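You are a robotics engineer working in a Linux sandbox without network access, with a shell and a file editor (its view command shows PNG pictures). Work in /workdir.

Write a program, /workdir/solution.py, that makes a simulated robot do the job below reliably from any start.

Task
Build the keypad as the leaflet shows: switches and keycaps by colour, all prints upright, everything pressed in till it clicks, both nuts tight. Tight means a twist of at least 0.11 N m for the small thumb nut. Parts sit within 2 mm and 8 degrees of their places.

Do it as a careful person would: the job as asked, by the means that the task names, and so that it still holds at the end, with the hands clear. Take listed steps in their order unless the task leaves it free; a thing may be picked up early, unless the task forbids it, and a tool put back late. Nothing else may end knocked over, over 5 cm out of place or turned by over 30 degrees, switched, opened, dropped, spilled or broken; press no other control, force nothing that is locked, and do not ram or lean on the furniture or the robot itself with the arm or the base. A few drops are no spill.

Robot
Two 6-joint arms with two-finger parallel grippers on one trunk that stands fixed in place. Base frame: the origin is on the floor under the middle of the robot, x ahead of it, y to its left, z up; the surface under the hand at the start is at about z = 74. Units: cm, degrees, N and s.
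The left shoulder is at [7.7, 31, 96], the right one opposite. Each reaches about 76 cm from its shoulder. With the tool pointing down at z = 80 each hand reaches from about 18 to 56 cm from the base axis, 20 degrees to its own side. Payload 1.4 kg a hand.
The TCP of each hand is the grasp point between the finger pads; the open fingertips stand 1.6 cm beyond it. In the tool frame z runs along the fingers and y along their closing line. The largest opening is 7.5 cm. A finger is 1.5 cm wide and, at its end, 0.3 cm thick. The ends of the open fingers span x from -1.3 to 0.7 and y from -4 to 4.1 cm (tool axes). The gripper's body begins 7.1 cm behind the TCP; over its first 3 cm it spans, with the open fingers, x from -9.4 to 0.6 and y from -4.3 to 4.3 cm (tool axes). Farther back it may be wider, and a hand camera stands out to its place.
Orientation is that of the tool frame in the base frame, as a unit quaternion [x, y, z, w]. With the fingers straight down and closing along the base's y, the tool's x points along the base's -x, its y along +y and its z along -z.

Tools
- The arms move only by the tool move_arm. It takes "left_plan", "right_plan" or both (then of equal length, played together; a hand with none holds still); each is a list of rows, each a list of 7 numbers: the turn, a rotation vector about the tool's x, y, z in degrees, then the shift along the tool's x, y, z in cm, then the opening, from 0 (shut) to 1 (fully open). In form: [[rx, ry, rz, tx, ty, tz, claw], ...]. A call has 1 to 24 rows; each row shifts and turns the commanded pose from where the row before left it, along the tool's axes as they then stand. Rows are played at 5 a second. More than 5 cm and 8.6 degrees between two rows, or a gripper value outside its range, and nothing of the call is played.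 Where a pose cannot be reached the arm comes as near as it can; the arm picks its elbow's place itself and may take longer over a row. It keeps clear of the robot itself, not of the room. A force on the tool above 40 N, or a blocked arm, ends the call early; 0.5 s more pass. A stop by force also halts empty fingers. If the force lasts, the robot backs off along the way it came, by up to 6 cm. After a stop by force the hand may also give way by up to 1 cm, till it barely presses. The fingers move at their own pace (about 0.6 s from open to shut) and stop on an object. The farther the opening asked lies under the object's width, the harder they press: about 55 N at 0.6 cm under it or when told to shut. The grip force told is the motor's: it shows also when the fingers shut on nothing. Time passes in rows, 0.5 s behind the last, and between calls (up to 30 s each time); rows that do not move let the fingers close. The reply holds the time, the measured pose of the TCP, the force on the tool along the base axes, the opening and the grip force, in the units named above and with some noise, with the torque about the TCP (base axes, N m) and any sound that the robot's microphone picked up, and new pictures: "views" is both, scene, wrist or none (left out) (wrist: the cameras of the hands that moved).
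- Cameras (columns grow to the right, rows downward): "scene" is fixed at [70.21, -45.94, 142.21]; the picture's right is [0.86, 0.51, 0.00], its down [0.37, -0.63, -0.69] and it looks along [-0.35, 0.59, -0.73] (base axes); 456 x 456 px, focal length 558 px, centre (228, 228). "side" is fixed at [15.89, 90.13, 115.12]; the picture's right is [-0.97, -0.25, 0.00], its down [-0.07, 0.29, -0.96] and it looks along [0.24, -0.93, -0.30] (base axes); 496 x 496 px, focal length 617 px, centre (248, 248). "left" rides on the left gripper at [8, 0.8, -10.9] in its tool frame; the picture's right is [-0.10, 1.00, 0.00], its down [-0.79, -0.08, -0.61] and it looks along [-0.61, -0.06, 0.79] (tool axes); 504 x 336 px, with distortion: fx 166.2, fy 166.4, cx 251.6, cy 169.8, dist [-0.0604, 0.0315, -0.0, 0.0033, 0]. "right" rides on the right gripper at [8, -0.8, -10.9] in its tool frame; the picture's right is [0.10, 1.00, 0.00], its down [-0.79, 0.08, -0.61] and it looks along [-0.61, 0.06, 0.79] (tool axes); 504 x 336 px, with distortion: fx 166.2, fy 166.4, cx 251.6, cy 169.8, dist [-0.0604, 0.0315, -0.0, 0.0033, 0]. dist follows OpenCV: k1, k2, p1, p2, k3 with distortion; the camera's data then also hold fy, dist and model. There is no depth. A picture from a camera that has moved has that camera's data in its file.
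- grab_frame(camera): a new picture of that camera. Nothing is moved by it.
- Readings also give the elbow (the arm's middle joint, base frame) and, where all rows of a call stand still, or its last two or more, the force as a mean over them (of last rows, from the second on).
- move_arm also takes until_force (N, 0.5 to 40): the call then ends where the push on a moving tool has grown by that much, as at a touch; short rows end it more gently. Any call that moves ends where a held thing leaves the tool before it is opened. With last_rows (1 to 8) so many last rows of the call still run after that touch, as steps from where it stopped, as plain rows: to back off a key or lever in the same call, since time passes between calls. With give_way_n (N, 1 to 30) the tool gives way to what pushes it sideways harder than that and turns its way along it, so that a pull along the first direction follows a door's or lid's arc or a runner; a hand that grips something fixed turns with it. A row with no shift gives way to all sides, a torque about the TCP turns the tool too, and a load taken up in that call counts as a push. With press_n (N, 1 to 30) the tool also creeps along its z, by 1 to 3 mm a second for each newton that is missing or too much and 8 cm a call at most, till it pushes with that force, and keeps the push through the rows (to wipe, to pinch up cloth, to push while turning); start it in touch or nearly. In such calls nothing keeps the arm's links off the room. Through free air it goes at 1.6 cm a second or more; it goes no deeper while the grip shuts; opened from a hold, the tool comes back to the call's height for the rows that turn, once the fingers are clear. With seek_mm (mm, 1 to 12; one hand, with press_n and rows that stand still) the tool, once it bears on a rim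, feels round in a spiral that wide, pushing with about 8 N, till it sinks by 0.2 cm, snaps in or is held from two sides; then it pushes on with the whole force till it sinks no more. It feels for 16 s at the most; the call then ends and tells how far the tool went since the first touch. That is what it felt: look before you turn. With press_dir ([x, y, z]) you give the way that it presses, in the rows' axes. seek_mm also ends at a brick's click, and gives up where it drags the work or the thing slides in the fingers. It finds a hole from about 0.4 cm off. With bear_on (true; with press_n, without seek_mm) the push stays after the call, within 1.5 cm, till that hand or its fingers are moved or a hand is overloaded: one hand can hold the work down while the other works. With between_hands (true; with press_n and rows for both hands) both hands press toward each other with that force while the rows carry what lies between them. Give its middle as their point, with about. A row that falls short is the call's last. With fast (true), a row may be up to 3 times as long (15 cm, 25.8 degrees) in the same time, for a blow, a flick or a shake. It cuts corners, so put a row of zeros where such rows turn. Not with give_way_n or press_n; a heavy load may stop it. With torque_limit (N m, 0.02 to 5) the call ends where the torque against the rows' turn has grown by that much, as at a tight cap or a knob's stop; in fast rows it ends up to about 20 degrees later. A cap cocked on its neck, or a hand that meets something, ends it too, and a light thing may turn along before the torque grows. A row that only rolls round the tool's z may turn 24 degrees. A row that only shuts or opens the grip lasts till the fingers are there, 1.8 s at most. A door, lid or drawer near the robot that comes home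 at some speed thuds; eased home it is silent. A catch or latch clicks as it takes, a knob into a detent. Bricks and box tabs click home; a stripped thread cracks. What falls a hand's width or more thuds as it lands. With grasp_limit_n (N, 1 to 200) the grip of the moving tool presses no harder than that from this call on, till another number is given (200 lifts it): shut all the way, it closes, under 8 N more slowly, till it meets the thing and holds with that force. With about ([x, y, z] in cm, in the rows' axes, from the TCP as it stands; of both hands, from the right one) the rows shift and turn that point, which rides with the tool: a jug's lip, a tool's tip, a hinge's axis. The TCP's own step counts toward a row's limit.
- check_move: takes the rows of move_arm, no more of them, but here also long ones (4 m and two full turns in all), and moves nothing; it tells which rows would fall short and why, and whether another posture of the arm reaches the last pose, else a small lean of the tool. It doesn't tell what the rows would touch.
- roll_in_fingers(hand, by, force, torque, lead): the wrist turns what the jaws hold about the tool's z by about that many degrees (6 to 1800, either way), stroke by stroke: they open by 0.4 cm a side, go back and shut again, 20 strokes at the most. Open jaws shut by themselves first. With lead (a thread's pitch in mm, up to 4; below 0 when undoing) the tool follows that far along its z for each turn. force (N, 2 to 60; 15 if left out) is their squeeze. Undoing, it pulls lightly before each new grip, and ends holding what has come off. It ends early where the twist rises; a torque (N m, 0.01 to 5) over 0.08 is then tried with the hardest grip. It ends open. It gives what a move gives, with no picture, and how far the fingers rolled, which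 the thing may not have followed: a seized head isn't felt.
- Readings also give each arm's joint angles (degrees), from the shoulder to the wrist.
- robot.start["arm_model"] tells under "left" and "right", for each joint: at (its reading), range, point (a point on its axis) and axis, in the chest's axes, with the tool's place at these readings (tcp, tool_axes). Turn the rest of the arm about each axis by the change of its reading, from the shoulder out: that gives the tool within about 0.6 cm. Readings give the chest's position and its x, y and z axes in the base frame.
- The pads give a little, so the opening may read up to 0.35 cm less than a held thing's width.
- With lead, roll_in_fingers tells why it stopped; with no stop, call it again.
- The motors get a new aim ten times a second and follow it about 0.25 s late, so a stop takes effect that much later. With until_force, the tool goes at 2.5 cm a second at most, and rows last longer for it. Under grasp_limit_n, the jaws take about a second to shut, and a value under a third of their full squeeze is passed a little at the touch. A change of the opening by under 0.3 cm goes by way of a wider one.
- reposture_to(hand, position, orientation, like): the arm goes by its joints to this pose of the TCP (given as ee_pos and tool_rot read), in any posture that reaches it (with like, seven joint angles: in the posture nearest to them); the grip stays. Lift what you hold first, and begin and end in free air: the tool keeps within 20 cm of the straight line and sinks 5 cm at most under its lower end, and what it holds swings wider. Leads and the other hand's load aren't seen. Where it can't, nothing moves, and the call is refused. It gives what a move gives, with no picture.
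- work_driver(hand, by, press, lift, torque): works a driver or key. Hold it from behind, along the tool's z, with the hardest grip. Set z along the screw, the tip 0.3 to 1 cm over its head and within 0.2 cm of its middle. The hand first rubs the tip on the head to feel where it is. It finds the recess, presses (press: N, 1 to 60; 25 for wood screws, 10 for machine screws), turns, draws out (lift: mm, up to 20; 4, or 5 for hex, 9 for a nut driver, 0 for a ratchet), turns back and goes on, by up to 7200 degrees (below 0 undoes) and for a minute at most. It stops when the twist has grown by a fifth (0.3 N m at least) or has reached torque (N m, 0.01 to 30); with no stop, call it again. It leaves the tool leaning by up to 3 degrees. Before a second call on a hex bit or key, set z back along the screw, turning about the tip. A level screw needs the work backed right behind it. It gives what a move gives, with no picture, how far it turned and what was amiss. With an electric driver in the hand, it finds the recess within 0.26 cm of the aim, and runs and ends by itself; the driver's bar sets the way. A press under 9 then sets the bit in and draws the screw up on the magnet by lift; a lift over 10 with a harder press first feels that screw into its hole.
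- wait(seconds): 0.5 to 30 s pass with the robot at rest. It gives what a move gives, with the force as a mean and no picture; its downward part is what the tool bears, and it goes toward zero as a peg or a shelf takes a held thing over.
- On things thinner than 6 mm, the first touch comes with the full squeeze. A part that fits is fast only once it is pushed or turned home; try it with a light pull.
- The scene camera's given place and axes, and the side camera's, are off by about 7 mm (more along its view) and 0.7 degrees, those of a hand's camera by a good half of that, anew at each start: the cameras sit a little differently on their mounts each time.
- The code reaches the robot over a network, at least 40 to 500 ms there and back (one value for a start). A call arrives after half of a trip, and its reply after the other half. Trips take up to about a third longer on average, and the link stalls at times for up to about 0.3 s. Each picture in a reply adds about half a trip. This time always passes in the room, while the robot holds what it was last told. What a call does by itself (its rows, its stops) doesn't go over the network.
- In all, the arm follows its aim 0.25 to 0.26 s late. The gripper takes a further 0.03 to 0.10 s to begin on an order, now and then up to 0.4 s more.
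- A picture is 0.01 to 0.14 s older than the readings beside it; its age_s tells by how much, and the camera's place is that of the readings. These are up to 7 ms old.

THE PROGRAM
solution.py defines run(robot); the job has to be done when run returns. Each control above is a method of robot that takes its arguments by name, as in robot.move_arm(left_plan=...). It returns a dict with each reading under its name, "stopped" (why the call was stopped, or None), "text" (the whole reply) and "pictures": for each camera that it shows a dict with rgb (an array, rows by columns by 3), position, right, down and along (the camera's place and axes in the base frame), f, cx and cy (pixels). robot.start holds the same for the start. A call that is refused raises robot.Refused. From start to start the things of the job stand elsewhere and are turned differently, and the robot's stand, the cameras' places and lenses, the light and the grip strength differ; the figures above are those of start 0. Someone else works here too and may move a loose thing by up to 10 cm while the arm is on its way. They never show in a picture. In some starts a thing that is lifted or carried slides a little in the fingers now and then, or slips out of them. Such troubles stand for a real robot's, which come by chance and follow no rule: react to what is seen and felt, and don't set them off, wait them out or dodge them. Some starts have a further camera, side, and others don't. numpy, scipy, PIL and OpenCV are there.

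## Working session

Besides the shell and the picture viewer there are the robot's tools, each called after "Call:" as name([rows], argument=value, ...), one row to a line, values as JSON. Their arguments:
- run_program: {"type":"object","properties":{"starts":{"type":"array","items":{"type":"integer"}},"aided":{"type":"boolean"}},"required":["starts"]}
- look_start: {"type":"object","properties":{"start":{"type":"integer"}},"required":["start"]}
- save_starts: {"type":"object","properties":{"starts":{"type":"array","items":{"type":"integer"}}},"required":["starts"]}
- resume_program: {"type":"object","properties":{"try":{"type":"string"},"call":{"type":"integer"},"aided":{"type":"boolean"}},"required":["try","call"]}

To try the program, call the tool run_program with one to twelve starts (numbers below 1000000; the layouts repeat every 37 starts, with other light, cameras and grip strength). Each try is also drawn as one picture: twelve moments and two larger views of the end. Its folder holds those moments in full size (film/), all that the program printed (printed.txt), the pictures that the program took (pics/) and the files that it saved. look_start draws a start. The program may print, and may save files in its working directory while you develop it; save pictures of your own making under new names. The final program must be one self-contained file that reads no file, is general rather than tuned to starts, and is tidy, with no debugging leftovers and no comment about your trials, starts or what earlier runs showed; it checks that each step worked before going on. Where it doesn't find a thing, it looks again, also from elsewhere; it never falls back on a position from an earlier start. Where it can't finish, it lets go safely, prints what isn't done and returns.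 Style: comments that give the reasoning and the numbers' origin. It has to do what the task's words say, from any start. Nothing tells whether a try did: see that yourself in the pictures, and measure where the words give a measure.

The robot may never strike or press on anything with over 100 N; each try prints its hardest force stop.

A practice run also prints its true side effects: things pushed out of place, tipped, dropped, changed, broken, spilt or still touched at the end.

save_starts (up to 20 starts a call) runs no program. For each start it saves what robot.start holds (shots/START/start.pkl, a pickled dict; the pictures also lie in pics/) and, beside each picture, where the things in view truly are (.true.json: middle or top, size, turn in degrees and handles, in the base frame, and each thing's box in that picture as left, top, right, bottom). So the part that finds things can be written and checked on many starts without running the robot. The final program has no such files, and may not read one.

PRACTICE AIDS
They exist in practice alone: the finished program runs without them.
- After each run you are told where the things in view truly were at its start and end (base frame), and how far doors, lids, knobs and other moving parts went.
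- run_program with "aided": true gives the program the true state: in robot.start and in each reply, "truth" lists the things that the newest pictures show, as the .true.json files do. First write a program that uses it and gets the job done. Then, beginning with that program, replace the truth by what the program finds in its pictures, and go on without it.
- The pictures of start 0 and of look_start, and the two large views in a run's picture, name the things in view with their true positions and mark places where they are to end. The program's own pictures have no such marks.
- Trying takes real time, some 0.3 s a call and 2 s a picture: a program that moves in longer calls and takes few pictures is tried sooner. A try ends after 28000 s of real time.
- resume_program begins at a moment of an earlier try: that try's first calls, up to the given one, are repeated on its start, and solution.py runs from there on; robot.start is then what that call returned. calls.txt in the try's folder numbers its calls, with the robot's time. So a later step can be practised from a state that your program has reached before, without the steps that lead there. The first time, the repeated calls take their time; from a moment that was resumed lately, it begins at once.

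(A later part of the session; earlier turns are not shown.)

```bash
cd /workdir; python tools/rep.py 026; cat exp/k2.py; sed -n 1,400p runs/026_start28/log.txt | cut -c1-170 | grep -v 'turned\|back \[' | head -230
```

```text
14 BoR1 PlR9 NuL1 scr2016+ NuR2s scr2016+ DiR1p* CoR5(pop)p*p*p*p*p* scr2000(pop)+ scr2000+ SbL13 SgR1p* SyL9 CbR15pp* CgR17(pop)p* CyR16pp*ppp (pop) [n 791 t 1270 real 2250 cpu 62 loose 2]
17 BoL1 PlR5 NuL1 scr2088+ NuR39!(finds no hole)v scr2088+ DiL1v CoL4p* SbL5(pop)p* SgL8 SyL4 CbL2 CgL1 CyL41!(finds no hole)vpp*ppp (pop) [n 811 t 1560 real 2731 cpu 63 loose 1]
19 !(as they should)!(to its place)!(to its place)!(to its place)!(to its place)!(to its place)!(to its place)!(to its place)GAVEUP:board green  [n 51 t 102 real 194 cpu 31 loose 0]
22 BoL1v PlR7 NuL1v scr2088+ NuL4 scr2088+ DiL1p* CoL2(pop)p*p*pppp*p* scr2000(pop)+ scr2000- scr2000+ SbL2p* SgL1p* SyL43!(finds no hole)vp* CbL1ppp CgL1pp* CyL1p*ppp (pop)(pop) [n 914 t 1744 real 3081 cpu 85 loose 2]
24 BoR13 PlR2 NuL1 scr2016+ NuR1s scr232 scr464 scr696 scr928 scr1160 scr1392 scr1624 scr1856 GAVEUP:nut brass DiR7p* CoR8(pop)p*p*p*p* scr2000+ scr2464+ SbL1p* SgL5p* SyL2!(where it was)ppp CbR1p* CgR21(pop)(pop)pp* CyL14v!(where it was)pp*ppp (pop) [n 949 t 1441 real 2701 cpu 99 loose 2]
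28 BoL3 PlL1 NuL3 scr2088+ NuR3 GAVEUP:nut brass DiL4!(where it was)s!(points another way)v!(where it was)s!(points another way) CoR8 SbL3 SgL7p* SyL3 CbR23(pop)p* CgL14pp* CyL13vpp*ppp (pop) [n 710 t 1074 real 1794 cpu 65 loose 1]
31 BoL3 PlL13!!!(on its way)s NuL1!(where it was) scr2016+ NuL1v scr232 scr464 scr696 scr928 scr1160 scr1392 scr1624 scr1856 GAVEUP:nut brass DiL1v CoL2 SbL7p* SgL4 SyL1p* CbL1v CgL14 CyL1ppp (pop)(pop) [n 748 t 1203 real 2235 cpu 81 loose 1]
47 BoL1 PlL1 NuL1v!(where it was)s scr2088+ NuL1ss scr2016+ DiL7p* CoL17vp*pppp* SbL6(pop)(pop)ppp SgL1(pop)p* SyL2ppp CbL4ppp CgL40v!(finds no hole)vppp (pop)v!(finds no hole)v [n 955 t 1592 real 3088 cpu 76 loose 3]
53 BoR1ssssss PlL1v NuL4 scr2088+ NuR10 scr2088+ DiL1p* CoL1(pop)p*p*p*p*p* scr2000(pop)+ scr2000+ SbL1p* SgL4 SyL6 CbL6 CgL1 CyL1ppp (pop)(pop)(pop) [n 755 t 1295 real 2271 cpu 89 loose 2]
71 BoR1v PlR1 NuR14 scr2160+ NuL3 scr2016+ DiR3v CoL13v SbL1ppp SgR5p* SyL1!(where it was)sppp CbR5p* CgR2v CyR14ppp (pop) [n 759 t 1196 real 2225 cpu 71 loose 1]
74 BoL1 PlR1 NuL2 scr2016+ NuR9 scr2088+ DiR1p* CoL1(pop)vp*p*p*p* scr2000(pop)+ scr2000+ SbL44(pop)!(finds no hole)vp* SgL1p* SyL13ppp CbR17p* CgR24(pop)p* CyR1  [n 909 t 1507 real 3092 cpu 64 loose 1]
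81 BoR1 PlL9 PlL1!(on its studs) NuL1 scr2176+ NuR14s scr2088+ DiL1v CoL2 SbL1p* SgL5p* SyL8v CbL1 CgL3v(pop)ppp CyL1(pop)vppp (pop)(pop) [n 729 t 1301 real 2410 cpu 70 loose 3]
def SKIP(kind,colour):
    return kind in('switch','cap') and colour not in('blue','green')
mount left 1.00
mount right 1.00
  adopt plate [33.41 -15.50 75.37 yaw -19.4 tilt 2.0]
  adopt board [24.63 1.90 75.32 yaw -117.0 tilt 4.7]
  adopt base [41.38 4.54 74.17 yaw -86.5 tilt 0.4]
  adopt knob [56.71 25.75 74.00 yaw -0.0 tilt 0.0] 0.75
  adopt white cap [49.78 7.07 74.00 yaw 27.7 tilt 0.0] 0.56
  missing [('switch', 'white')]
PART board [25.08 2.10 75.16 yaw -117.1 tilt 4.4] votes [0.] [n 33 t 61 real 118 cpu 14 loose 0]
  plan board cost 3.80 left 0 0 (-4, 0, 0) direct
  lowered 0 [-0.37 -0.43 -0.2 ] [ 0.21 -0.2   0.14]
  lowered 1 [0.14 0.07 0.19] [-0.05  0.12 -0.09]
  grip 5.49  off [ 0.09 -0.09  0.09] F [0.4 0.4 0.8]
  in hand  0.81 0.81 92 [0.65 0.77 0.09] [-0.05 -0.01 -0.06]
  pad [41.78 4.87 74.05 yaw -86.6 tilt 0.2] (0.77, 97) slip [-0.15  0.09 -0.16] [-0.01 -0.05 -0.01] [n 50 t 99 real 174 cpu 19 loose 0]
  in hand  0.94 0.94 107 [ 0.3  -0.34  0.17] [-0.   -0.01 -0.03]
   ref aim [-0.35 -0.02] at [-0.35  0.03 -0.06] F 3.80 
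   tap aim [0. 0.] at [-0.05  0.11 -0.07] F 3.10 
   tap aim [ 0.   -0.03] at [-0.06  0.09 -0.08] F 3.30 
   tap aim [ 0.02 -0.03] at [-0.08  0.02 -0.59] F 0.00 
   press sunk 1.23 of 1.48 F [ 0.6 -1.1  6.8] 
  IN board left residual [ 0.03 -0.13 -0.2 ] [-0.03 -0.13  0.2 ] [n 61 t 115 real 197 cpu 19 loose 0]
  level [144, 147, 146] 0.90 [-0.06  0.01 -0.01 -0.06  0.01 -0.01]
  TRUTH [('keypad circuit board', [0.0, 0.0], 1.8, 0, 0)] base [41.4  4.3] -87
PART plate [33.87 -15.13 75.18 yaw -19.0 tilt 1.5] votes [0.] [n 66 t 121 real 206 cpu 20 loose 0]
  plan plate cost 3.94 left 0 24 (0, 0, 0) direct
  lowered 0 [-0.27 -0.12  0.03] [ 0.03 -0.19  0.09]
  grip 5.51  off [-0.12 -0.18 -0.05] F [-0.4  1.8  0.5]
  in hand  0.85 0.85 311 [-0.3  -0.24 -0.02] [-0.01 -0.   -0.03]
  pad [41.67 4.84 74.05 yaw -86.7 tilt 0.3] (0.75, 211) slip [ 0.09 -0.24 -0.04] [ 0.   -0.05  0.08] [n 79 t 141 real 237 cpu 24 loose 0]
  in hand  0.71 0.71 260 [0.06 0.11 0.1 ] [0.01 0.   0.  ]
   ref aim [-0.35 -0.02] at [-0.28 -0.14  0.03] F 4.80 
   tap aim [0. 0.] at [-0.04 -0.08 -0.79] F -0.80 
   press sunk 1.24 of 1.25 F [ 0.1 -0.5  4.6] 
  IN plate left residual [ 0.04 -0.08 -0.01] [-0.04 -0.08 -0.01] [n 88 t 153 real 255 cpu 24 loose 0]
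  level [353, 353, 288] 0.93 [ 0.05  0.02  0.02  0.02  0.02 -0.01]
  TRUTH [('switch plate', [0.0, 0.0], 2.0, 0, 0)] base [41.4  4.3] -87
PART nut [56.00 19.45 74.01 yaw -0.0 tilt 0.0] votes [0.] [n 93 t 159 real 265 cpu 25 loose 0]
  plan nut cost 0.86 left 240 0 (0, 0, 0) direct
  identify nut -> nut 0.98 votes [0.]
  lowered 0 [-0.25 -0.35  0.22] [ 0.19 -0.04  0.12]
  lowered 1 [ 0.03  0.5  -0.04] [-0.15  0.   -0.1 ]
  grip 1.41  off [-0.08 -0.15  0.1 ] F [-0.4  0.5  0. ]
  in hand  0.84 0.84 16 [ 0.06 -0.11 -0.  ] [0.13 0.   0.  ]
  pad [41.64 4.90 74.05 yaw -87.1 tilt 0.3] (0.91, 132) slip [ 0.03 -0.13 -0.01] [0.07 0.06 0.05] [n 108 t 179 real 291 cpu 27 loose 0]
  in hand WIDE 0.39 0.74 14 [ 0.08 44.72 -0.05] [-0.03 -0.   -0.11]
   ref aim [-0.35 -0.02] at [-0.32 -0.01  0.11] F 3.50 
   tap aim [0. 0.] at [-0.08 -0.   -0.09] F 4.00 
   tap aim [0.02 0.  ] at [ 0.01 -0.1  -0.11] F 3.00 
   tap aim [0.02 0.03] at [ 0.01  0.06 -0.52] F 2.20 
   press sunk 0.49 of 0.42 F [-0.2 -0.6  5.6] 
  IN nut left residual [-0.04 -0.02  0.17] [ 0.04 -0.02 -0.17] [n 118 t 192 real 313 cpu 27 loose 0]
  TRUTH [('small thumb nut', [-7.4, -1.4], 2.9, -154, 0)] base [41.4  4.3] -87
SCREW left 0 240 [n 123 t 196 real 327 cpu 30 loose 0]
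  lowered 0 [0.09 0.01 0.26] [ 0.12 -0.01 -0.06]
  !! 176 ['stopped in row 16 (left hand): the torque grew by the amount asked; the commanded pose is now the measured one']
  stopped 2088 stopped in row 16 (left hand): the torque grew by the amount asked; the commanded pose is now the measured one T [-0.15, 0.09, -0.04]  [n 176 t 353 real 69
  !! 180 ['stopped in row 4 (left hand): the torque grew by the amount asked; the commanded pose is now the measured one']
  twist stopped in row 4 (left hand): the torque grew by the amount asked; the commanded pose is now the measured one T [-0.01, -0.04, -0.04] at 14.89 
  TRUTH [('small thumb nut', [-7.4, -1.5], 2.4, 172, 0)] base [41.4  4.3] -87
PART nut [57.44 -16.36 74.01 yaw -0.0 tilt 0.0] votes [0.] [n 183 t 362 real 709 cpu 31 loose 0]
  plan nut cost 1.63 right 0 16 (0, 0, 0) direct
  identify nut -> nut 0.92 votes [0.]
  lowered 0 [ 0.11 -0.39 -0.1 ] [0.15 0.02 0.04]
  grip 1.39  off [-0.17  0.02 -0.  ] F [-2.5 -1.1  0.4]
  in hand  0.74 0.74 14 [ 0.15  0.04 -0.1 ] [0.03 0.01 0.  ]
  pad [41.63 4.88 74.05 yaw -86.6 tilt 0.3] (0.86, 302) slip [-0.2   0.11  0.01] [ 0.01 -0.03 -0.09] [n 197 t 383 real 736 cpu 33 loose 0]
  in hand  0.79 0.79 15 [ 0.13  0.1  -0.08] [0.   0.01 0.  ]
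   ref aim [-0.35 -0.02] at [-0.6  -0.18 -0.35] F 2.30 
   ref aim [ 0.02 -0.35] at [-0.09 -0.21 -0.14] F 3.00 
   tap aim [-0.45 -0.17] at [-0.36 -0.22 -0.13] F 3.30 
   tap aim [-0.45 -0.17] at [-0.37 -0.23 -0.12] F 3.50 
   tap aim [-0.45 -0.15] at [-0.5  -0.3  -0.35] F 1.70 
   press sunk 0.26 of 0.42 F [-0.1 -0.1  7.2] 
  IN nut right residual [ 0.31 -0.57 -0.09] [ 0.33 -0.57  0.02] [n 210 t 399 real 763 cpu 34 loose 0]
  TRUTH [] base [41.4  4.3] -87
SCREW right 0 232 [n 215 t 404 real 774 cpu 35 loose 0]
  lowered 0 [ 0.48 -0.47  0.18] [0.22 0.16 0.2 ]
  lowered 1 [-0.09  0.04 -0.3 ] [ 0.04 -0.04 -0.07]
GAVE UP nut brass the nut is not on its stud
PART display [58.44 -3.03 73.97 yaw 146.0 tilt 0.1] votes [1.18 0.03] [n 225 t 420 real 787 cpu 35 loose 0]
  plan display cost 4.10 right 270 39 (0, 0, 0) ('via', '[31.20 4.60 74.00 yaw 150.0 tilt 0.0]', 'left', 90, 0, 0)
  NOT THERE display [58.43 -3.03 73.97 yaw 146.0 tilt 0.1] {'base': (0.85, 132)}
  TROUBLE the display is not where it was [n 233 t 432 real 803 cpu 38 loose 0]
  search display navy [58.43 -3.03 73.97] 0
  adopt display [59.81 6.31 74.00 yaw -25.7 tilt 0.0] 1.08
PART display [59.81 6.31 74.00 yaw -25.7 tilt 0.0] votes [0. 0.] [n 240 t 442 real 812 cpu 39 loose 0]
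  plan display cost 3.93 left 0 39 (0, 0, 0) ('via', '[34.40 4.60 74.00 yaw -90.0 tilt 0.0]', 'left', 0, 0, 0)
  identify display -> knob 0.49 votes [0.   0.06]
  TROUBLE the print of the display points another way [n 248 t 453 real 825 cpu 41 loose 0]
PART display [60.52 5.98 74.00 yaw -26.2 tilt 0.0] votes [0.   0.06] [n 248 t 453 real 825 cpu 41 loose 0]
  plan display cost 3.94 left 180 39 (0, 0, 0) ('via', '[42.40 22.20 74.00 yaw -150.0 tilt 0.0]', 'left', 90, 0, 0)
  identify display -> knob 0.49 votes [0.   0.11]
  lowered 0 [-0.07 -0.29 -0.01] [ 0.11 -0.02  0.07]
  grip 1.77  off [-0.14  0.04  0.02] F [-0.7  0.2  1. ]
  in hand WIDE 0.38 0.59 22 [ 0.29  8.33 -0.77] [ 0.19 -0.01  0.  ]
  set down [42.13 22.35 74.04 yaw -150.2 tilt 1.0] [n 262 t 472 real 849 cpu 43 loose 0]
     .. pressed F [-0.5 -0.1  3. ] at [-16.92   0.5    2.37] in the step:  | waiting: 
     .. eased F [ 0.  -0.2  2. ] at [-16.99   0.53   2.4 ] in the step:  | waiting: 
     .. opened F [0.1 0.5 0.7] at [-17.04   0.19   2.2 ] in the step:  | waiting: 
PART display [42.13 22.35 74.00 yaw -150.2 tilt 0.0] votes [0.11 0.  ] [n 268 t 485 real 862 cpu 43 loose 0]
  plan display cost 0.00 left 90 0 (0, 0, 0) direct
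  identify display -> display 0.23 votes [0.18 0.  ]
  NOT THERE display [42.46 22.46 74.00 yaw -149.6 tilt 0.0] {'base': (0.0, 0)}
  TROUBLE the display is not where it was [n 272 t 490 real 868 cpu 44 loose 0]
  search display navy [42.46 22.46 74.  ] 0
  adopt display [41.35 21.79 74.00 yaw 30.1 tilt 0.0] 1.00
PART display [41.35 21.79 74.00 yaw 30.1 tilt 0.0] votes [0. 0.] [n 279 t 499 real 878 cpu 45 loose 0]
  plan display cost 0.00 left 0 0 (0, 0, 0) direct
  identify display -> display 1.15 votes [0.   1.04]
  TROUBLE the print of the display points another way [n 283 t 504 real 884 cpu 46 loose 0]
PART display [41.31 21.74 74.00 yaw 29.2 tilt 0.0] votes [0.   1.04] [n 284 t 505 real 885 cpu 46 loose 0]
  plan display cost 0.00 left 90 0 (0, 0, 0) direct
  identify display -> display 1.22 votes [0.   2.17]
  lowered 0 [-0.09 -0.32  0.12] [ 0.17 -0.02 -0.01]
  grip 3.93  off [-0.11  0.14  0.01] F [-0.1 -0.5  1.5]
  in hand  1.00 1.00 39 [-0.28 -0.04  1.31] [0.23 0.02 0.01]
  pad [41.60 4.86 74.05 yaw -86.5 tilt 0.3] (0.96, 309) slip [ 0.09 -0.07  0.28] [0.12 0.15 0.07] [n 296 t 521 real 907 cpu 47 loose 0]
  in hand  1.00 1.00 40 [ 0.12 -0.22 -1.06] [-0.05  0.   -0.  ]
   ref aim [-0.35 -0.02] at [-0.33  0.05 -0.05] F 2.30 
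   tap aim [0. 0.] at [ 0.04 -0.09 -0.02] F 2.30 
   tap aim [0.   0.03] at [ 0.01 -0.06 -0.04] F 2.90 
   tap aim [0.   0.03] at [ 0.04 -0.   -0.07] F 1.80 
   tap aim [-0.05  0.03] at [-0.08  0.02 -0.3 ] F 0.00 
   press sunk 0.44 of 0.45 F [-0.9 -0.2  5.4] heard: snap
  IN display left residual [-0.05  0.11  0.09] [-0.11  0.05 -0.09] [n 307 t 535 real 932 cpu 47 loose -1]
     .. pressed F [-1.2  0.8  5.6] at [-2.29  1.78  4.3 ] in the step: heard: snap | waiting: 
     .. eased F [-0.1 -0.1  0.9] at [-2.24  1.75  4.39] in the step:  | waiting: 
     .. opened F [-0.4  0.   0.3] at [-2.27  1.76  4.37] in the step:  | waiting: 
  TRUTH [('blue display module', [-2.2, 1.5], 2.0, 0, 0)] base [41.4  4.3] -87
PART controller [52.38 -0.78 73.99 yaw 36.2 tilt 0.3] votes [0.24 2.94] [n 314 t 549 real 952 cpu 47 loose 0]
  plan controller cost 2.65 right 180 24 (0, 0, 0) direct
  identify controller -> controller 0.85 votes [0.25 3.85]
  lowered 0 [ 0.4  -0.67  0.06] [0.28 0.18 0.32]
  lowered 1 [ 0.18 -0.25 -0.08] [0.17 0.17 0.21]
  lowered 2 [ 0.09 -0.16  0.14] [-0.04  0.12  0.01]
  grip 1.68  off [-0.05  0.12  0.  ] F [-1.7 -1.1 -0.1]
  in hand  0.82 0.82 42 [-0.   -0.26 -0.25] [ 0.04  0.01 -0.  ]
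  pad [41.64 4.82 74.05 yaw -86.7 tilt 0.3] (0.93, 222) slip [-0.02 -0.05  0.08] [ 0.1  -0.14 -0.04] [n 338 t 581 real 986 cpu 50 loose 0]
  in hand  0.61 0.61 30 [-0.69 -0.42  1.5 ] [-0.13 -0.   -0.01]
   ref aim [-0.35 -0.02] at [-0.34  0.03 -0.02] F 3.70 
   tap aim [0. 0.] at [-0.13  0.06 -0.06] F 2.80 
   tap aim [0. 0.] at [-0.1   0.02 -0.05] F 2.10 
   tap aim [0.02 0.  ] at [-0.08  0.06 -0.05] F 3.40 
   tap aim [0.02 0.  ] at [-0.08  0.06 -0.04] F 3.10 
   tap aim [0.02 0.  ] at [-0.04  0.04 -0.07] F 2.10 
   tap aim [ 0.02 -0.02] at [-0.03  0.04 -0.1 ] F 5.20 
   tap aim [ 0.02 -0.02] at [ 0.01 -0.07 -0.11] F 2.30 
   tap aim [0.05 0.  ] at [ 0.05 -0.04 -0.35] F 0.10 
   press sunk 0.51 of 0.45 F [-0.9 -0.7  6.5] heard: snap
  IN controller right residual [ 0.15 -0.01  0.12] [ 0.09  0.01 -0.17] [n 353 t 602 real 1019 cpu 50 loose -1]
     .. pressed F [-0.6 -0.9  5.8] at [2.98 1.55 4.38] in the step: heard: snap | waiting: 
     .. eased F [-0.2 -0.7  1.4] at [2.91 1.57 4.46] in the step:  | waiting: 
     .. opened F [-0.3  0.2  0.7] at [2.93 1.56 4.44] in the step:  | waiting: 
  TRUTH [('purple controller module', [2.3, 1.5], 2.0, 0, 0)] base [41.4  4.3] -87
TEST mend [n 360 t 616 real 1039 cpu 51 loose 0]
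MODULES [n 360 t 616 real 1039 cpu 51 loose 0]
PART blue switch [52.60 23.31 73.99 yaw 49.8 tilt 0.1] votes [0.] [n 360 t 616 real 1039 cpu 51 loose 0]
  plan blue switch cost 0.03 left 0 0 (0, 0, 0) direct
  identify blue switch -> blue switch 1.05 votes [0.]
  lowered 0 [ 0.   -0.51 -0.04] [ 0.2  -0.09  0.05]
  grip 1.43  off [-0.07 -0.23 -0.05] F [0.8 0.8 1.3]
  in hand  0.76 0.76 22 [-0.03  0.01  0.23] [ 0.06  0.01 -0.  ]
  pad [41.56 4.86 74.05 yaw -86.8 tilt 0.3] (0.89, 140) slip [-0.05 -0.02  0.04] [ 0.01  0.03 -0.01] [n 373 t 637 real 1064 cpu 52 loose 0]
  in hand  0.62 0.62 18 [ 0.05  0.11 -0.17] [ 0.01 -0.    0.  ]
   ref aim [-0.35 -0.02] at [-0.27  0.04 -0.01] F 2.80 
   tap aim [0. 0.] at [ 0.1  -0.05 -0.08] F 3.50 
   tap aim [-0.02  0.  ] at [ 0.06 -0.03 -0.08] F 3.10 
   tap aim [-0.05  0.03] at [-0.01  0.09 -0.37] F 1.40 
   press sunk 0.46 of 0.45 F [-0.4  0.1  6.2] heard: snap
  IN blue switch left residual [ 0.03 -0.01  0.11] [-0.03 -0.01 -0.11] [n 383 t 650 real 1085 cpu 52 loose -1]
     .. pressed F [-0.4  0.1  6.2] at [-4.69 -1.5   4.1 ] in the step: heard: snap | waiting: 
     .. eased F [0.5 0.3 2.8] at [-4.71 -1.48  4.18] in the step:  | waiting: 
     .. opened F [0.4 0.4 0.3] at [-4.73 -1.49  4.18] in the step:  | waiting: 
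  TRUTH [('blue key switch', [-4.8, -1.5], 2.0, 90, 0)] base [41.4  4.3] -87
PART green switch [37.28 19.73 74.01 yaw 95.9 tilt 0.0] votes [0.] [n 387 t 654 real 1092 cpu 52 loose 0]
  plan green switch cost 0.00 left 180 0 (0, 0, 0) direct
  identify green switch -> green switch 1.17 votes [0.]
  lowered 0 [ 0.05 -0.27  0.04] [ 0.05 -0.12 -0.01]
  grip 1.45  off [-0.12  0.04  0.01] F [1.1 0.2 0.9]
  in hand  0.69 0.69 20 [-0.08  0.03 -0.04] [-0.07 -0.02 -0.  ]
  pad [41.54 4.88 74.05 yaw -86.7 tilt 0.3] (0.89, 138) slip [ 0.05 -0.06  0.07] [ 0.03  0.09 -0.01] [n 398 t 668 real 1112 cpu 53 loose 0]
  in hand  0.69 0.69 20 [ 0.04  0.08 -0.03] [ 0.02 -0.   -0.  ]
   ref aim [-0.35 -0.02] at [-0.46  0.01 -0.18] F 3.70 
   tap aim [0. 0.] at [-0.13 -0.05 -0.09] F 5.00 
   tap aim [0.02 0.  ] at [-0.07 -0.09 -0.1 ] F 3.70 
   tap aim [0.02 0.03] at [ 0.05 -0.12 -0.09] F 3.40 
   tap aim [0.02 0.03] at [ 0.06 -0.11 -0.08] F 3.50 
   tap aim [0.   0.05] at [ 0.01 -0.06 -0.09] F 4.10 
   tap aim [0.   0.08] at [ 0.05  0.1  -0.24] F 0.50 
   tap aim [-0.02  0.05] at [ 0.03  0.1  -0.37] F 0.60 
   press sunk 0.34 of 0.45 F [ 0.  -0.6  6.9] 
  IN green switch left residual [ 0.06  0.01 -0.01] [-0.06  0.01  0.01] [n 412 t 687 real 1149 cpu 54 loose 0]
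     .. pressed F [ 0.  -0.6  6.9] at [-2.91 -1.47  4.11] in the step:  | waiting: 
     .. eased F [-0.3  0.4  2.3] at [-2.96 -1.45  4.19] in the step:  | waiting: 
     .. opened F [-0.8  0.   1. ] at [-2.91 -1.53  4.18] in the step:  | waiting: 
  lowered 0 [-0.38 -0.6  -0.21] [ 0.27 -0.15  0.29]
  lowered 1 [-0.03  0.15 -0.06] [-0.   -0.02 -0.08]
   poke 8 green switch [ 0.04 -0.01 -0.06] F [-0.4  0.2  8. ] heard: snap [n 423 t 699 real 1168 cpu 54 loose 0]
     .. pressed F [-0.4  0.2  8. ] at [-2.77 -1.53  5.13] in the step: heard: snap | waiting: 
     .. eased F [-0.1  0.   3.6] at [-2.84 -1.45  5.22] in the step:  | waiting: 
  TRUTH [('green key switch', [-2.9, -1.5], 2.0, -180, 0)] base [41.4  4.3] -87
PART yellow switch [50.26 14.52 73.95 yaw 27.1 tilt 0.1] votes [0.] [n 426 t 703 real 1173 cpu 54 loose 0]
  plan yellow switch cost 0.12 left 0 0 (0, 0, 0) direct
  identify yellow switch -> yellow switch 1.05 votes [0.]
  lowered 0 [-0.13  0.02  0.07] [ 0.01 -0.05  0.01]
  grip 1.38  off [ 0.01 -0.05 -0.01] F [-0.9  0.2  0.5]
  in hand  0.73 0.73 22 [ 0.28 -0.01  0.25] [0.03 0.03 0.  ]
  pad [41.55 4.81 74.05 yaw -86.7 tilt 0.3] (0.88, 134) slip [0.03 0.14 0.05] [-0.02 -0.02 -0.02] [n 439 t 720 real 1196 cpu 55 loose 0]
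  in hand  0.81 0.81 25 [ 0.14  0.12 -0.27] [0.06 0.01 0.  ]
   ref aim [-0.35 -0.02] at [-0.3   0.02  0.01] F 2.70 
   tap aim [0. 0.] at [-0.14 -0.08 -0.12] F 2.80 
   tap aim [0. 0.] at [-0.06  0.04 -0.11] F 2.60 
   tap aim [ 0.05 -0.03] at [ 0.03  0.05 -0.38] F 2.00 
   press sunk 0.47 of 0.45 F [-2.4  1.1  4.5] heard: snap
  IN yellow switch left residual [0.   0.04 0.12] [-0.    0.04 -0.12] [n 449 t 733 real 1218 cpu 55 loose -1]
     .. pressed F [-2.4  1.1  4.5] at [-0.83 -1.49  4.15] in the step: heard: snap | waiting: 
     .. eased F [ 1.3 -0.5  3.2] at [-0.79 -1.46  4.24] in the step:  | waiting: 
     .. opened F [ 0.1 -0.3  0.1] at [-0.83 -1.56  4.19] in the step:  | waiting: 
  TRUTH [('yellow key switch', [-1.0, -1.6], 2.0, 90, 0)] base [41.4  4.3] -87
PART blue cap [51.47 -7.10 74.00 yaw 39.9 tilt 0.0] votes [ 2.32 12.86  2.32 20.28] [n 453 t 737 real 1227 cpu 55 loose 0]
  plan blue cap cost 1.65 right 90 16 (0, 0, 0) direct
  identify blue cap -> blue cap 1.12 votes [ 2.52 14.38  2.53 22.08]
  lowered 0 [ 0.21 -0.64  0.31] [ 0.29 -0.02 -0.04]
  lowered 1 [-0.14  0.24 -0.21] [0.   0.01 0.06]
  grip 1.70  off [-0.01  0.   -0.05] F [1.6 0.2 0.5]
  in hand  1.00 1.00 15 [0.02 0.12 0.18] [0.03 0.01 0.  ]
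  pad [41.52 4.82 74.05 yaw -86.3 tilt 0.3] (0.84, 152) slip [-0.28  0.11  0.18] [-0.05  0.03 -0.1 ] [n 470 t 760 real 1258 cpu 57 loose 0]
  in hand  0.82 0.82 14 [-0.    0.23 -0.41] [ 0.13 -0.    0.01]
   ref aim [ 0.02 -0.35] at [ 0.09 -0.06  0.06] F 2.70 
```

```bash
cd /workdir; cat exp/x1.py | head -80; grep -h "TRUTH.*yellow keycap" runs/026_*/log.txt | cut -c1-150; tail -n 12 runs/03[012]_start28/log.txt | cut -c1-220
```

```text
LIMIT=3100
def linger(job,arm,tag):
    if job.hold and job.hold.thing.kind in('board','plate','nut') or not job.verbose: return
    a=heard(arm); p=arm.tool.p; arm.follow([],12 if job.verbose>1 else 0) if job.verbose>1 else None
    say('     ..',tag,'F',arm.force,'at',job.pad.pose.inv()(arm.tool.p),'in the step:',a,'| waiting:',heard(arm) if job.verbose>1 else '')
def test(job,name,f):
    say('TEST',name,clock(job))
    try: f()
    except (Trouble,NotFound) as e:
        say('  test failed',e); job.recover()
def put(job,kind,colour,place): job.attempt(kind,colour,place)
def truth_of(job,arm,words):
    job.look(arm,job.pad); T=arm.robot.truth; B=[t for t in T if t['name']=='keypad base'][0]; B=standing(*B['centre'][:2],B['yaw'])
    say('  TRUE',[(t['name'],B.inv()(t['centre'])[:2].round(1).tolist(),round(t['foot_top_z'][0]-74,2),round(wrap(t['yaw']-B.yaw)),t['tilt']) for t in T if words in t['name']],'base',B.p[:2],round(B.yaw))
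def side_push(job,part):
    arm=part.grasp.arm; pose=job.pad.pose*part.seat; tool=part.grasp.at(pose); way=job.pad.pose.R[:,1]
    job.travel(arm,tool.raised(2.5).moved(-1.7*way)); arm.grip(0); job.look(arm,job.pad)
    tool=part.grasp.at(job.pad.pose*part.seat).raised(0.35).moved(-1.7*way); job.lower(arm,tool); pops=job.ear.pops
    for k in range(16):
        arm.shift(0.3*way,pace=1); say('   push',k,'moved',float((arm.tool.p-tool.p)@way),'lag',float((arm.aim.p-arm.read.p)@way),'F',float(arm.force@way),heard(arm))
        if job.ear.pops>pops or (arm.tool.p-tool.p)@way>1.3: break
    arm.glide(arm.joints,2); arm.shift(-0.8*way,pace=1); arm.rise(2.5); truth_of(job,arm,part.thing.colour+' key')
def pull(job,part):
    arm=part.grasp.arm; job.travel(arm,part.grasp.at(job.pad.pose*part.seat).raised(2.5),2.7); job.look(arm,job.pad)
    tool=part.grasp.at(job.pad.pose*part.seat).raised(0.15); job.lower(arm,tool); arm.grip(0,grasp_limit_n=200); say('   gripped',arm.opening,heard(arm)); q=arm.joints.copy(); pops=job.ear.pops; z=arm.tool.p[2]
    for f in range(2,22,2):
        arm.glide(q+arm.lead(q,-f),1,1); say('   pull',f,'rose',float(arm.tool.p[2]-z),'F',arm.force,heard(arm))
        if arm.tool.p[2]-z>0.35: break
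    truth_of(job,arm,part.thing.colour+' key'); snaps=job.ear.snaps
    for f in(3,8,14,22,30):
        arm.glide(q+arm.lead(q,f),3,1); say('   push back',f,'rose',float(arm.tool.p[2]-z),'F',arm.force,heard(arm))
        if job.ear.snaps>snaps: break
    arm.ease(); arm.grip(2.7); arm.rise(2.5); truth_of(job,arm,part.thing.colour+' key')
    if job.ear.snaps==snaps: job.poke(part)
press_in=Job.press_in
def press_cap(self,rim,snaps):
    if self.hold.thing.kind!='cap': return press_in(self,rim,snaps)
    if START%2==0: return rim-self.hold.arm.tool.p[2]>0.12
    ok=press_in(self,rim,snaps)
    if ok and self.ear.snaps==snaps:
        self.hold.arm.press(rim-0.3,13); say('   press 13',self.hold.arm.force,heard(self.hold.arm))
    return ok
Job.press_in=press_cap
def build(job):
    job.verbose=0; job.survey()
    for s in STEPS[:4]: put(job,*s)
    job.verbose=2
    for s in STEPS[4:6]: put(job,*s)
    job.verbose=1
    def mend():
        for part in job.seated[::-1]:
            if job.loose: job.poke(part)
    test(job,'mend',mend)
    if job.loose:
        def rework():
            for place in STUDS: job.slacken(place)
            say('  slack',clock(job)); mend(); say('  mended',clock(job))
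            for place in STUDS: job.screw(place,2000); say('  tight',clock(job))
            mend()
        test(job,'rework',rework)
    say('MODULES',clock(job)); job.ear.snaps+=job.loose
    for s in STEPS[6:9]: put(job,*s)
    for s in STEPS[12:15]:
        put(job,*s)
    say('KEYS',clock(job))
    caps={p.thing.colour:p for p in job.seated if p.thing.kind=='cap'}
    if 'yellow' in caps:
        pops=job.ear.pops; test(job,'side push',lambda:side_push(job,caps['yellow']))
        if job.ear.pops>pops: test(job,'poke',lambda:job.poke(caps['yellow']))
    if 'blue' in caps: test(job,'pull',lambda:pull(job,caps['blue']))
    say('END',clock(job))
Job.build=build
  TRUTH [('yellow keycap', [-0.9, -1.5], 3.1, -1, 0)] base [38.8 -8.9] -92
  TRUTH [('yellow keycap', [-0.9, -1.5], 3.1, -3, 0)] base [39.7  8.7] -102
  TRUTH [('yellow keycap', [-0.9, -1.5], 3.1, -1, 0)] base [35.8 12.9] -89
  TRUTH [('yellow keycap', [-0.9, -1.5], 3.1, 0, 0)] base [36.  -2.2] -90
  TRUTH [('yellow keycap', [-1.0, -1.6], 3.1, -1, 0)] base [41.4  4.3] -87
  TRUTH [('yellow keycap', [-0.9, -1.5], 3.1, 1, 0)] base [42.4 10.2] -90
  TRUTH [('yellow keycap', [-1.0, -1.6], 3.1, 0, 0)] base [37.2 12.2] -86
  TRUTH [('yellow keycap', [-1.0, -1.6], 3.1, 0, 0)] base [44.7 -1.2] 104
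  TRUTH [('yellow keycap', [-1.0, -1.5], 3.1, 0, 0)] base [52.2 10.1] 176
==> runs/030_start28/log.txt <==
  TRUE [('yellow key switch', [-1.0, -1.6], 2.0, 90, 0), ('yellow keycap', [-1.0, -1.6], 3.1, -1, 0)]
  lowered 0 [-0.19 -0.36  0.13] [ 0.14 -0.02  0.12]
  lowered 1 [ 0.19  0.07 -0.28] [-0.08 -0.03  0.05]
   poke 8 yellow cap [0.04 0.09 0.02] F [-1.4  0.7  6.9]  [n 45 t 1094 real 76 cpu 1 loose 0]
   poke 14 yellow cap [0.12 0.14 0.11] F [-0.5  0.4 12.8]  [n 46 t 1095 real 79 cpu 1 loose 0]
   poke 20 yellow cap [0.13 0.11 0.17] F [-0.9 -0.4 17.7]  [n 47 t 1096 real 81 cpu 1 loose 0]
  TRUE [('yellow key switch', [-1.0, -1.6], 2.0, 90, 0), ('yellow keycap', [-1.0, -1.6], 3.1, -1, 0)]
  lowered 0 [-0.57 -0.62 -0.03] [ 0.17 -0.13  0.07]
   poke 8 yellow cap [0.19 0.05 0.01] F [ 0.  -0.3  7.1]  [n 54 t 1104 real 92 cpu 1 loose 0]
   poke 14 yellow cap [0.25 0.06 0.13] F [-0.3  0.5 11.9]  [n 55 t 1106 real 95 cpu 1 loose 0]
   poke 20 yellow cap [0.28 0.08 0.17] F [ 0.1 -0.7 18.3]  [n 56 t 1107 real 99 cpu 1 loose 0]
  TRUE [('yellow key switch', [-1.0, -1.5], 2.0, 90, 0), ('yellow keycap', [-1.0, -1.5], 3.1, -1, 0)]

==> runs/031_start28/log.txt <==
  lowered 1 [ 0.11 -0.02  0.13] [-0.05  0.11 -0.09]
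   poke 8 yellow cap [-0.09  0.22 -0.01] F [-0.1 -0.1  6. ]  [n 36 t 1081 real 69 cpu 1 loose 1]
   poke 14 yellow cap [-0.07  0.22  0.11] F [-0.9  0.7 12.6]  [n 37 t 1082 real 72 cpu 1 loose 1]
   poke 20 yellow cap [-0.05  0.2   0.19] F [-0.1 -0.2 20.2]  [n 38 t 1084 real 75 cpu 1 loose 1]
  TRUE [('yellow key switch', [-1.0, -1.6], 2.0, 89, 0), ('yellow keycap', [-1.0, -1.6], 3.1, -1, 0)]
  lowered 0 [-0.42 -0.45 -0.19] [ 0.13 -0.18  0.04]
  lowered 1 [ 0.11 -0.02 -0.2 ] [ 0.05 -0.09  0.33]
  lowered 2 [0.26 0.15 0.29] [-0.1   0.13 -0.09]
   poke 8 yellow cap [0.08 0.08 0.02] F [ 1.1 -1.6 10.3]  [n 52 t 1098 real 92 cpu 1 loose 1]
   poke 14 yellow cap [0.06 0.05 0.09] F [ 0.2  0.1 13.9]  [n 53 t 1099 real 95 cpu 1 loose 1]
   poke 20 yellow cap [0.09 0.06 0.2 ] F [-0.9  0.6 17.4]  [n 54 t 1101 real 99 cpu 1 loose 1]
  TRUE [('yellow key switch', [-1.0, -1.6], 2.0, 89, 0), ('yellow keycap', [-1.0, -1.6], 3.1, -1, 0)]

==> runs/032_start28/log.txt <==
open 
  TRUE [('yellow key switch', [-1.0, -1.6], 2.0, 90, 0), ('yellow keycap', [-1.0, -1.6], 3.1, -1, 0)]
  lowered 0 [ 0.03  0.06 -0.2 ] [-0.12 -0.1   0.08]
   poke 8 yellow cap [ 0.07 -0.01  0.01] F [-1.   0.8  6.5]  [n 43 t 1088 real 78 cpu 1 loose 0]
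   poke 14 yellow cap [0.16 0.03 0.1 ] F [ 0.3  0.1 14.9]  [n 44 t 1090 real 80 cpu 1 loose 0]
   poke 20 yellow cap [0.21 0.05 0.18] F [-0.6 -0.3 20. ]  [n 45 t 1091 real 83 cpu 1 loose 0]
  TRUE [('yellow key switch', [-1.0, -1.6], 2.0, 90, 0), ('yellow keycap', [-1.0, -1.6], 3.1, -1, 0)]
  lowered 0 [0.19 0.07 0.13] [-0.03  0.04  0.04]
   poke 8 yellow cap [0.11 0.02 0.02] F [-0.4 -0.1  9. ]  [n 54 t 1101 real 94 cpu 1 loose 0]
   poke 14 yellow cap [0.16 0.01 0.11] F [ 0.9 -1.2 14. ]  [n 55 t 1102 real 97 cpu 1 loose 0]
   poke 20 yellow cap [ 0.14 -0.05  0.21] F [-1.   0.3 18. ]  [n 56 t 1104 real 99 cpu 1 loose 0]
  TRUE [('yellow key switch', [-1.0, -1.6], 2.0, 90, 0), ('yellow keycap', [-1.0, -1.6], 3.1, -1, 0)]
```

```bash
cd /workdir; for s in 71 47; do echo == $s; grep -n "poke\|snap\|pop\|  IN \|TRUTH\|TROUBLE" runs/026_start$s/log.txt | grep -v '^\d*:     \.\.' | awk '/IN display/{f=1} f' | grep -v '\.\. ' | cut -c1-150 | head -52; done
```

```text
== 71
175:  IN display right residual [-0.06  0.05  0.17] [ 0.06  0.05 -0.17] [n 382 t 703 real 1369 cpu 51 loose -1]
179:  TRUTH [('blue display module', [-2.2, 1.4], 2.0, 0, 0)] base [44.7 -1.2] 104
212:   press sunk 0.60 of 0.45 F [-1.5  0.1  4.9] heard: snap
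213:  IN controller left residual [-0.1   0.15  0.25] [ 0.15 -0.1  -0.25] [n 443 t 796 real 1516 cpu 55 loose -1]
217:  TRUTH [('purple controller module', [2.2, 1.4], 2.0, 0, 0)] base [44.7 -1.2] 104
231:  IN blue switch left residual [0.14 0.01 0.04] [ 0.12 -0.01 -0.07] [n 470 t 838 real 1594 cpu 57 loose 0]
237:   poke 8 blue switch [ 0.53 -0.43  0.51] F [ 1.7 -2.4  8.8]  [n 481 t 849 real 1617 cpu 57 loose 1]
238:   poke 14 blue switch [ 0.66 -0.61  0.77] F [-0.1  0.  11. ]  [n 482 t 851 real 1621 cpu 57 loose 1]
239:   poke 20 blue switch [ 0.73 -0.68  0.97] F [ 0.6 -0.6 17.3]  [n 483 t 852 real 1624 cpu 57 loose 1]
242:  TRUTH [('blue key switch', [-4.8, -1.6], 2.1, 90, 0)] base [44.7 -1.2] 104
259:  IN green switch right residual [-0.15  0.04 -0.06] [0.15 0.04 0.06] [n 513 t 893 real 1704 cpu 59 loose 1]
265:   poke 8 green switch [ 0.06 -0.01  0.02] F [-1.1  0.2 10.1] heard: snap [n 525 t 905 real 1724 cpu 59 loose 1]
268:  TRUTH [('green key switch', [-2.9, -1.6], 2.0, -180, 0)] base [44.7 -1.2] 104
273:  TROUBLE the yellow switch is not where it was [n 534 t 918 real 1743 cpu 61 loose 1]
286:   press sunk 0.52 of 0.45 F [ 0.9 -0.6  5.4] heard: snap
287:  IN yellow switch left residual [ 0.06 -0.1   0.16] [ 0.01  0.11 -0.17] [n 561 t 952 real 1789 cpu 62 loose 0]
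292:   poke 8 yellow switch [ 0.28 -0.12  0.14] F [ 0.9 -1.4  8. ]  [n 570 t 962 real 1804 cpu 62 loose 1]
293:   poke 14 yellow switch [ 0.41 -0.17  0.34] F [ 0.2 -1.5 11.6]  [n 571 t 963 real 1807 cpu 62 loose 1]
294:   poke 20 yellow switch [ 0.73 -0.31  0.8 ] F [ 1.2 -0.8 17.2]  [n 572 t 964 real 1810 cpu 62 loose 1]
297:  TRUTH [('yellow key switch', [-1.0, -1.6], 2.0, 90, 0)] base [44.7 -1.2] 104
307:   ref aim [-0.09  0.34] at [0.01 0.39 0.12] F 2.10 heard: snap
314:  IN blue cap right residual [-0.1  -0.17  0.2 ] [-0.17 -0.16 -0.17] [n 607 t 1008 real 1887 cpu 64 loose 0]
319:   poke 8 blue cap [ 0.17  0.08 -0.02] F [0.2 0.5 8.9] heard: snap [n 614 t 1016 real 1899 cpu 64 loose 0]
322:  TRUTH [('blue keycap', [-4.8, -1.6], 3.1, -4, 0)] base [44.7 -1.2] 104
345:   press 13 [ 0.3  0.4 13.8] heard: snap
346:  IN green cap right residual [-0.06  0.08  0.4 ] [ 0.06  0.08 -0.4 ] [n 657 t 1070 real 2000 cpu 68 loose -1]
350:  TRUTH [('green keycap', [-2.9, -1.6], 3.1, 0, 0)] base [44.7 -1.2] 104
381:   press sunk 0.36 of 0.19 F [-1.4 -0.6  5.7] heard: snap
382:  IN yellow cap right residual [-0.12  0.11  0.29] [ 0.16  0.11 -0.27] [n 708 t 1143 real 2146 cpu 70 loose -1]
386:  TRUTH [('yellow keycap', [-1.0, -1.6], 3.1, 0, 0)] base [44.7 -1.2] 104
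400:   push 8 moved 1.13 lag 1.43 F -2.95 heard: pop
402:TEST poke [n 736 t 1170 real 2185 cpu 71 loose 1]
405:   poke 8 yellow cap [ 0.08  0.17 -0.02] F [-0.7  0.   9.4]  [n 747 t 1182 real 2199 cpu 71 loose 1]
406:   poke 14 yellow cap [0.06 0.28 0.1 ] F [-0.1 -0.1 15. ]  [n 748 t 1183 real 2202 cpu 71 loose 1]
407:   poke 20 yellow cap [0.09 0.27 0.2 ] F [-1.6  0.2 19.4]  [n 749 t 1185 real 2206 cpu 71 loose 1]
== 47
150:  IN display left residual [ 0.03 -0.08  0.19] [-0.03 -0.07 -0.19] [n 351 t 712 real 1400 cpu 50 loose -1]
157:   poke 8 display [ 0.26 -0.05 -0.03] F [-0.6 -1.1  9.8] heard: snap [n 369 t 739 real 1439 cpu 50 loose 0]
160:  TRUTH [('blue display module', [-2.2, 1.4], 2.0, -1, 0)] base [47.1  8.7] -90
203:   press sunk 0.54 of 0.45 F [ 1.9 -1.5  6.4] heard: snap
204:  IN controller left residual [-0.01 -0.04  0.2 ] [ 0.03 -0.04 -0.19] [n 450 t 866 real 1639 cpu 55 loose -1]
211:   poke 8 controller [ 0.27 -0.09  0.13] F [ 0.7 -0.1  8.9] heard: snap [n 465 t 890 real 1693 cpu 55 loose 1]
214:  TRUTH [('purple controller module', [2.3, 1.4], 2.0, -1, 0)] base [47.1  8.7] -90
219:   poke 8 controller [-0.   -0.13  0.13] F [-0.7  0.5  8.9]  [n 484 t 917 real 1729 cpu 55 loose 1]
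220:   poke 14 controller [ 0.09 -0.12  0.2 ] F [ 0.9 -0.8 14.6]  [n 485 t 918 real 1733 cpu 55 loose 1]
221:   poke 20 controller [ 0.2  -0.03  0.29] F [ 0.  -0.1 19.9]  [n 486 t 920 real 1736 cpu 55 loose 1]
226:   poke 8 display [0.21 0.21 0.03] F [-0.3 -0.4  9.6] heard: snap [n 499 t 936 real 1756 cpu 56 loose 0]
246:   press sunk 0.46 of 0.45 F [ 1.3 -0.6  7.6] heard: snap, pop
247:  IN blue switch left residual [-0.09 -0.05  0.1 ] [ 0.07 -0.05 -0.12] [n 530 t 983 real 1838 cpu 57 loose 0]
253:   poke 8 blue switch [0.09 0.28 0.09] F [-0.1 -2.4  8.7]  [n 541 t 996 real 1870 cpu 57 loose 1]
254:   poke 14 blue switch [0.16 0.3  0.14] F [ 1.  -1.4 14.5]  [n 542 t 998 real 1873 cpu 57 loose 1]
255:   poke 20 blue switch [0.21 0.35 0.21] F [ 0.1 -0.9 20.4]  [n 543 t 999 real 1877 cpu 57 loose 1]
258:  TRUTH [('blue key switch', [-4.8, -1.5], 2.0, 89, 0)] base [47.1  8.7] -90
271:  IN green switch left residual [-0.03 -0.07 -0.01] [ 0.03 -0.07  0.01] [n 569 t 1033 real 1935 cpu 59 loose 1]
277:   poke 8 green switch [0.24 0.04 0.04] F [-1.3 -0.6  8.9] heard: snap [n 580 t 1046 real 1963 cpu 59 loose 1]
280:  TRUTH [('green key switch', [-2.9, -1.5], 2.0, 89, 0)] base [47.1  8.7] -90
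294:   press sunk 0.42 of 0.45 F [ 1.5 -2.1  8. ] heard: snap
295:  IN yellow switch left residual [-0.02 -0.02  0.07] [ 0.02 -0.02 -0.07] [n 610 t 1085 real 2027 cpu 60 loose 0]
300:   poke 8 yellow switch [0.09 0.02 0.01] F [ 0.7 -1.  10.3]  [n 619 t 1096 real 2044 cpu 61 loose 1]
301:   poke 14 yellow switch [ 0.14 -0.05  0.08] F [-0.5  0.  13.5]  [n 620 t 1097 real 2047 cpu 61 loose 1]
302:   poke 20 yellow switch [0.21 0.   0.15] F [ 0.1  0.  21.1]  [n 621 t 1099 real 2051 cpu 61 loose 1]
305:  TRUTH [('yellow key switch', [-1.0, -1.5], 2.0, 0, 0)] base [47.1  8.7] -90
315:   ref aim [-0.01 -0.35] at [-0.11 -0.13 -0.26] F 0.60 heard: snap
322:  IN blue cap left residual [-0.11 -0.09  0.09] [ 0.11 -0.09 -0.09] [n 650 t 1138 real 2130 cpu 62 loose 1]
328:   poke 8 blue cap [ 0.31 -0.12  0.03] F [-0.3 -0.9 10.1]  [n 660 t 1150 real 2145 cpu 62 loose 2]
329:   poke 14 blue cap [ 0.4  -0.15  0.07] F [-0.2 -0.4 14.9]  [n 661 t 1152 real 2149 cpu 62 loose 2]
330:   poke 20 blue cap [ 0.46 -0.14  0.15] F [-0.2  0.6 21. ]  [n 662 t 1153 real 2153 cpu 62 loose 2]
333:  TRUTH [('blue keycap', [-4.8, -1.5], 3.1, -1, 0)] base [47.1  8.7] -90
354:   ref aim [-0.01 -0.35] at [-0.12 -0.26 -0.32] F 0.80 heard: snap
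402:  TROUBLE the green cap finds no hole [n 774 t 1327 real 2554 cpu 67 loose 2]
420:   press 13 [ 1.  -0.4 13.2] heard: snap
421:  IN green cap left residual [-0.06 -0.05  0.34] [ 0.07 -0.04 -0.34] [n 807 t 1372 real 2630 cpu 69 loose 1]
426:   poke 8 green cap [-0.04  0.06 -0.01] F [ 2.  -1.4 10. ]  [n 814 t 1381 real 2644 cpu 69 loose 3]
427:   poke 14 green cap [ 0.   -0.01  0.03] F [-0.4 -1.  15.4]  [n 815 t 1383 real 2648 cpu 69 loose 3]
428:   poke 20 green cap [ 0.02 -0.    0.12] F [ 0.8 -0.9 20.9]  [n 816 t 1384 real 2652 cpu 69 loose 3]
431:  TRUTH [('green keycap', [-2.9, -1.5], 3.1, -2, 0)] base [47.1  8.7] -90
500:  TROUBLE the yellow cap finds no hole [n 931 t 1560 real 3038 cpu 74 loose 3]grep: warning: stray \ before d
grep: warning: stray \ before d
```

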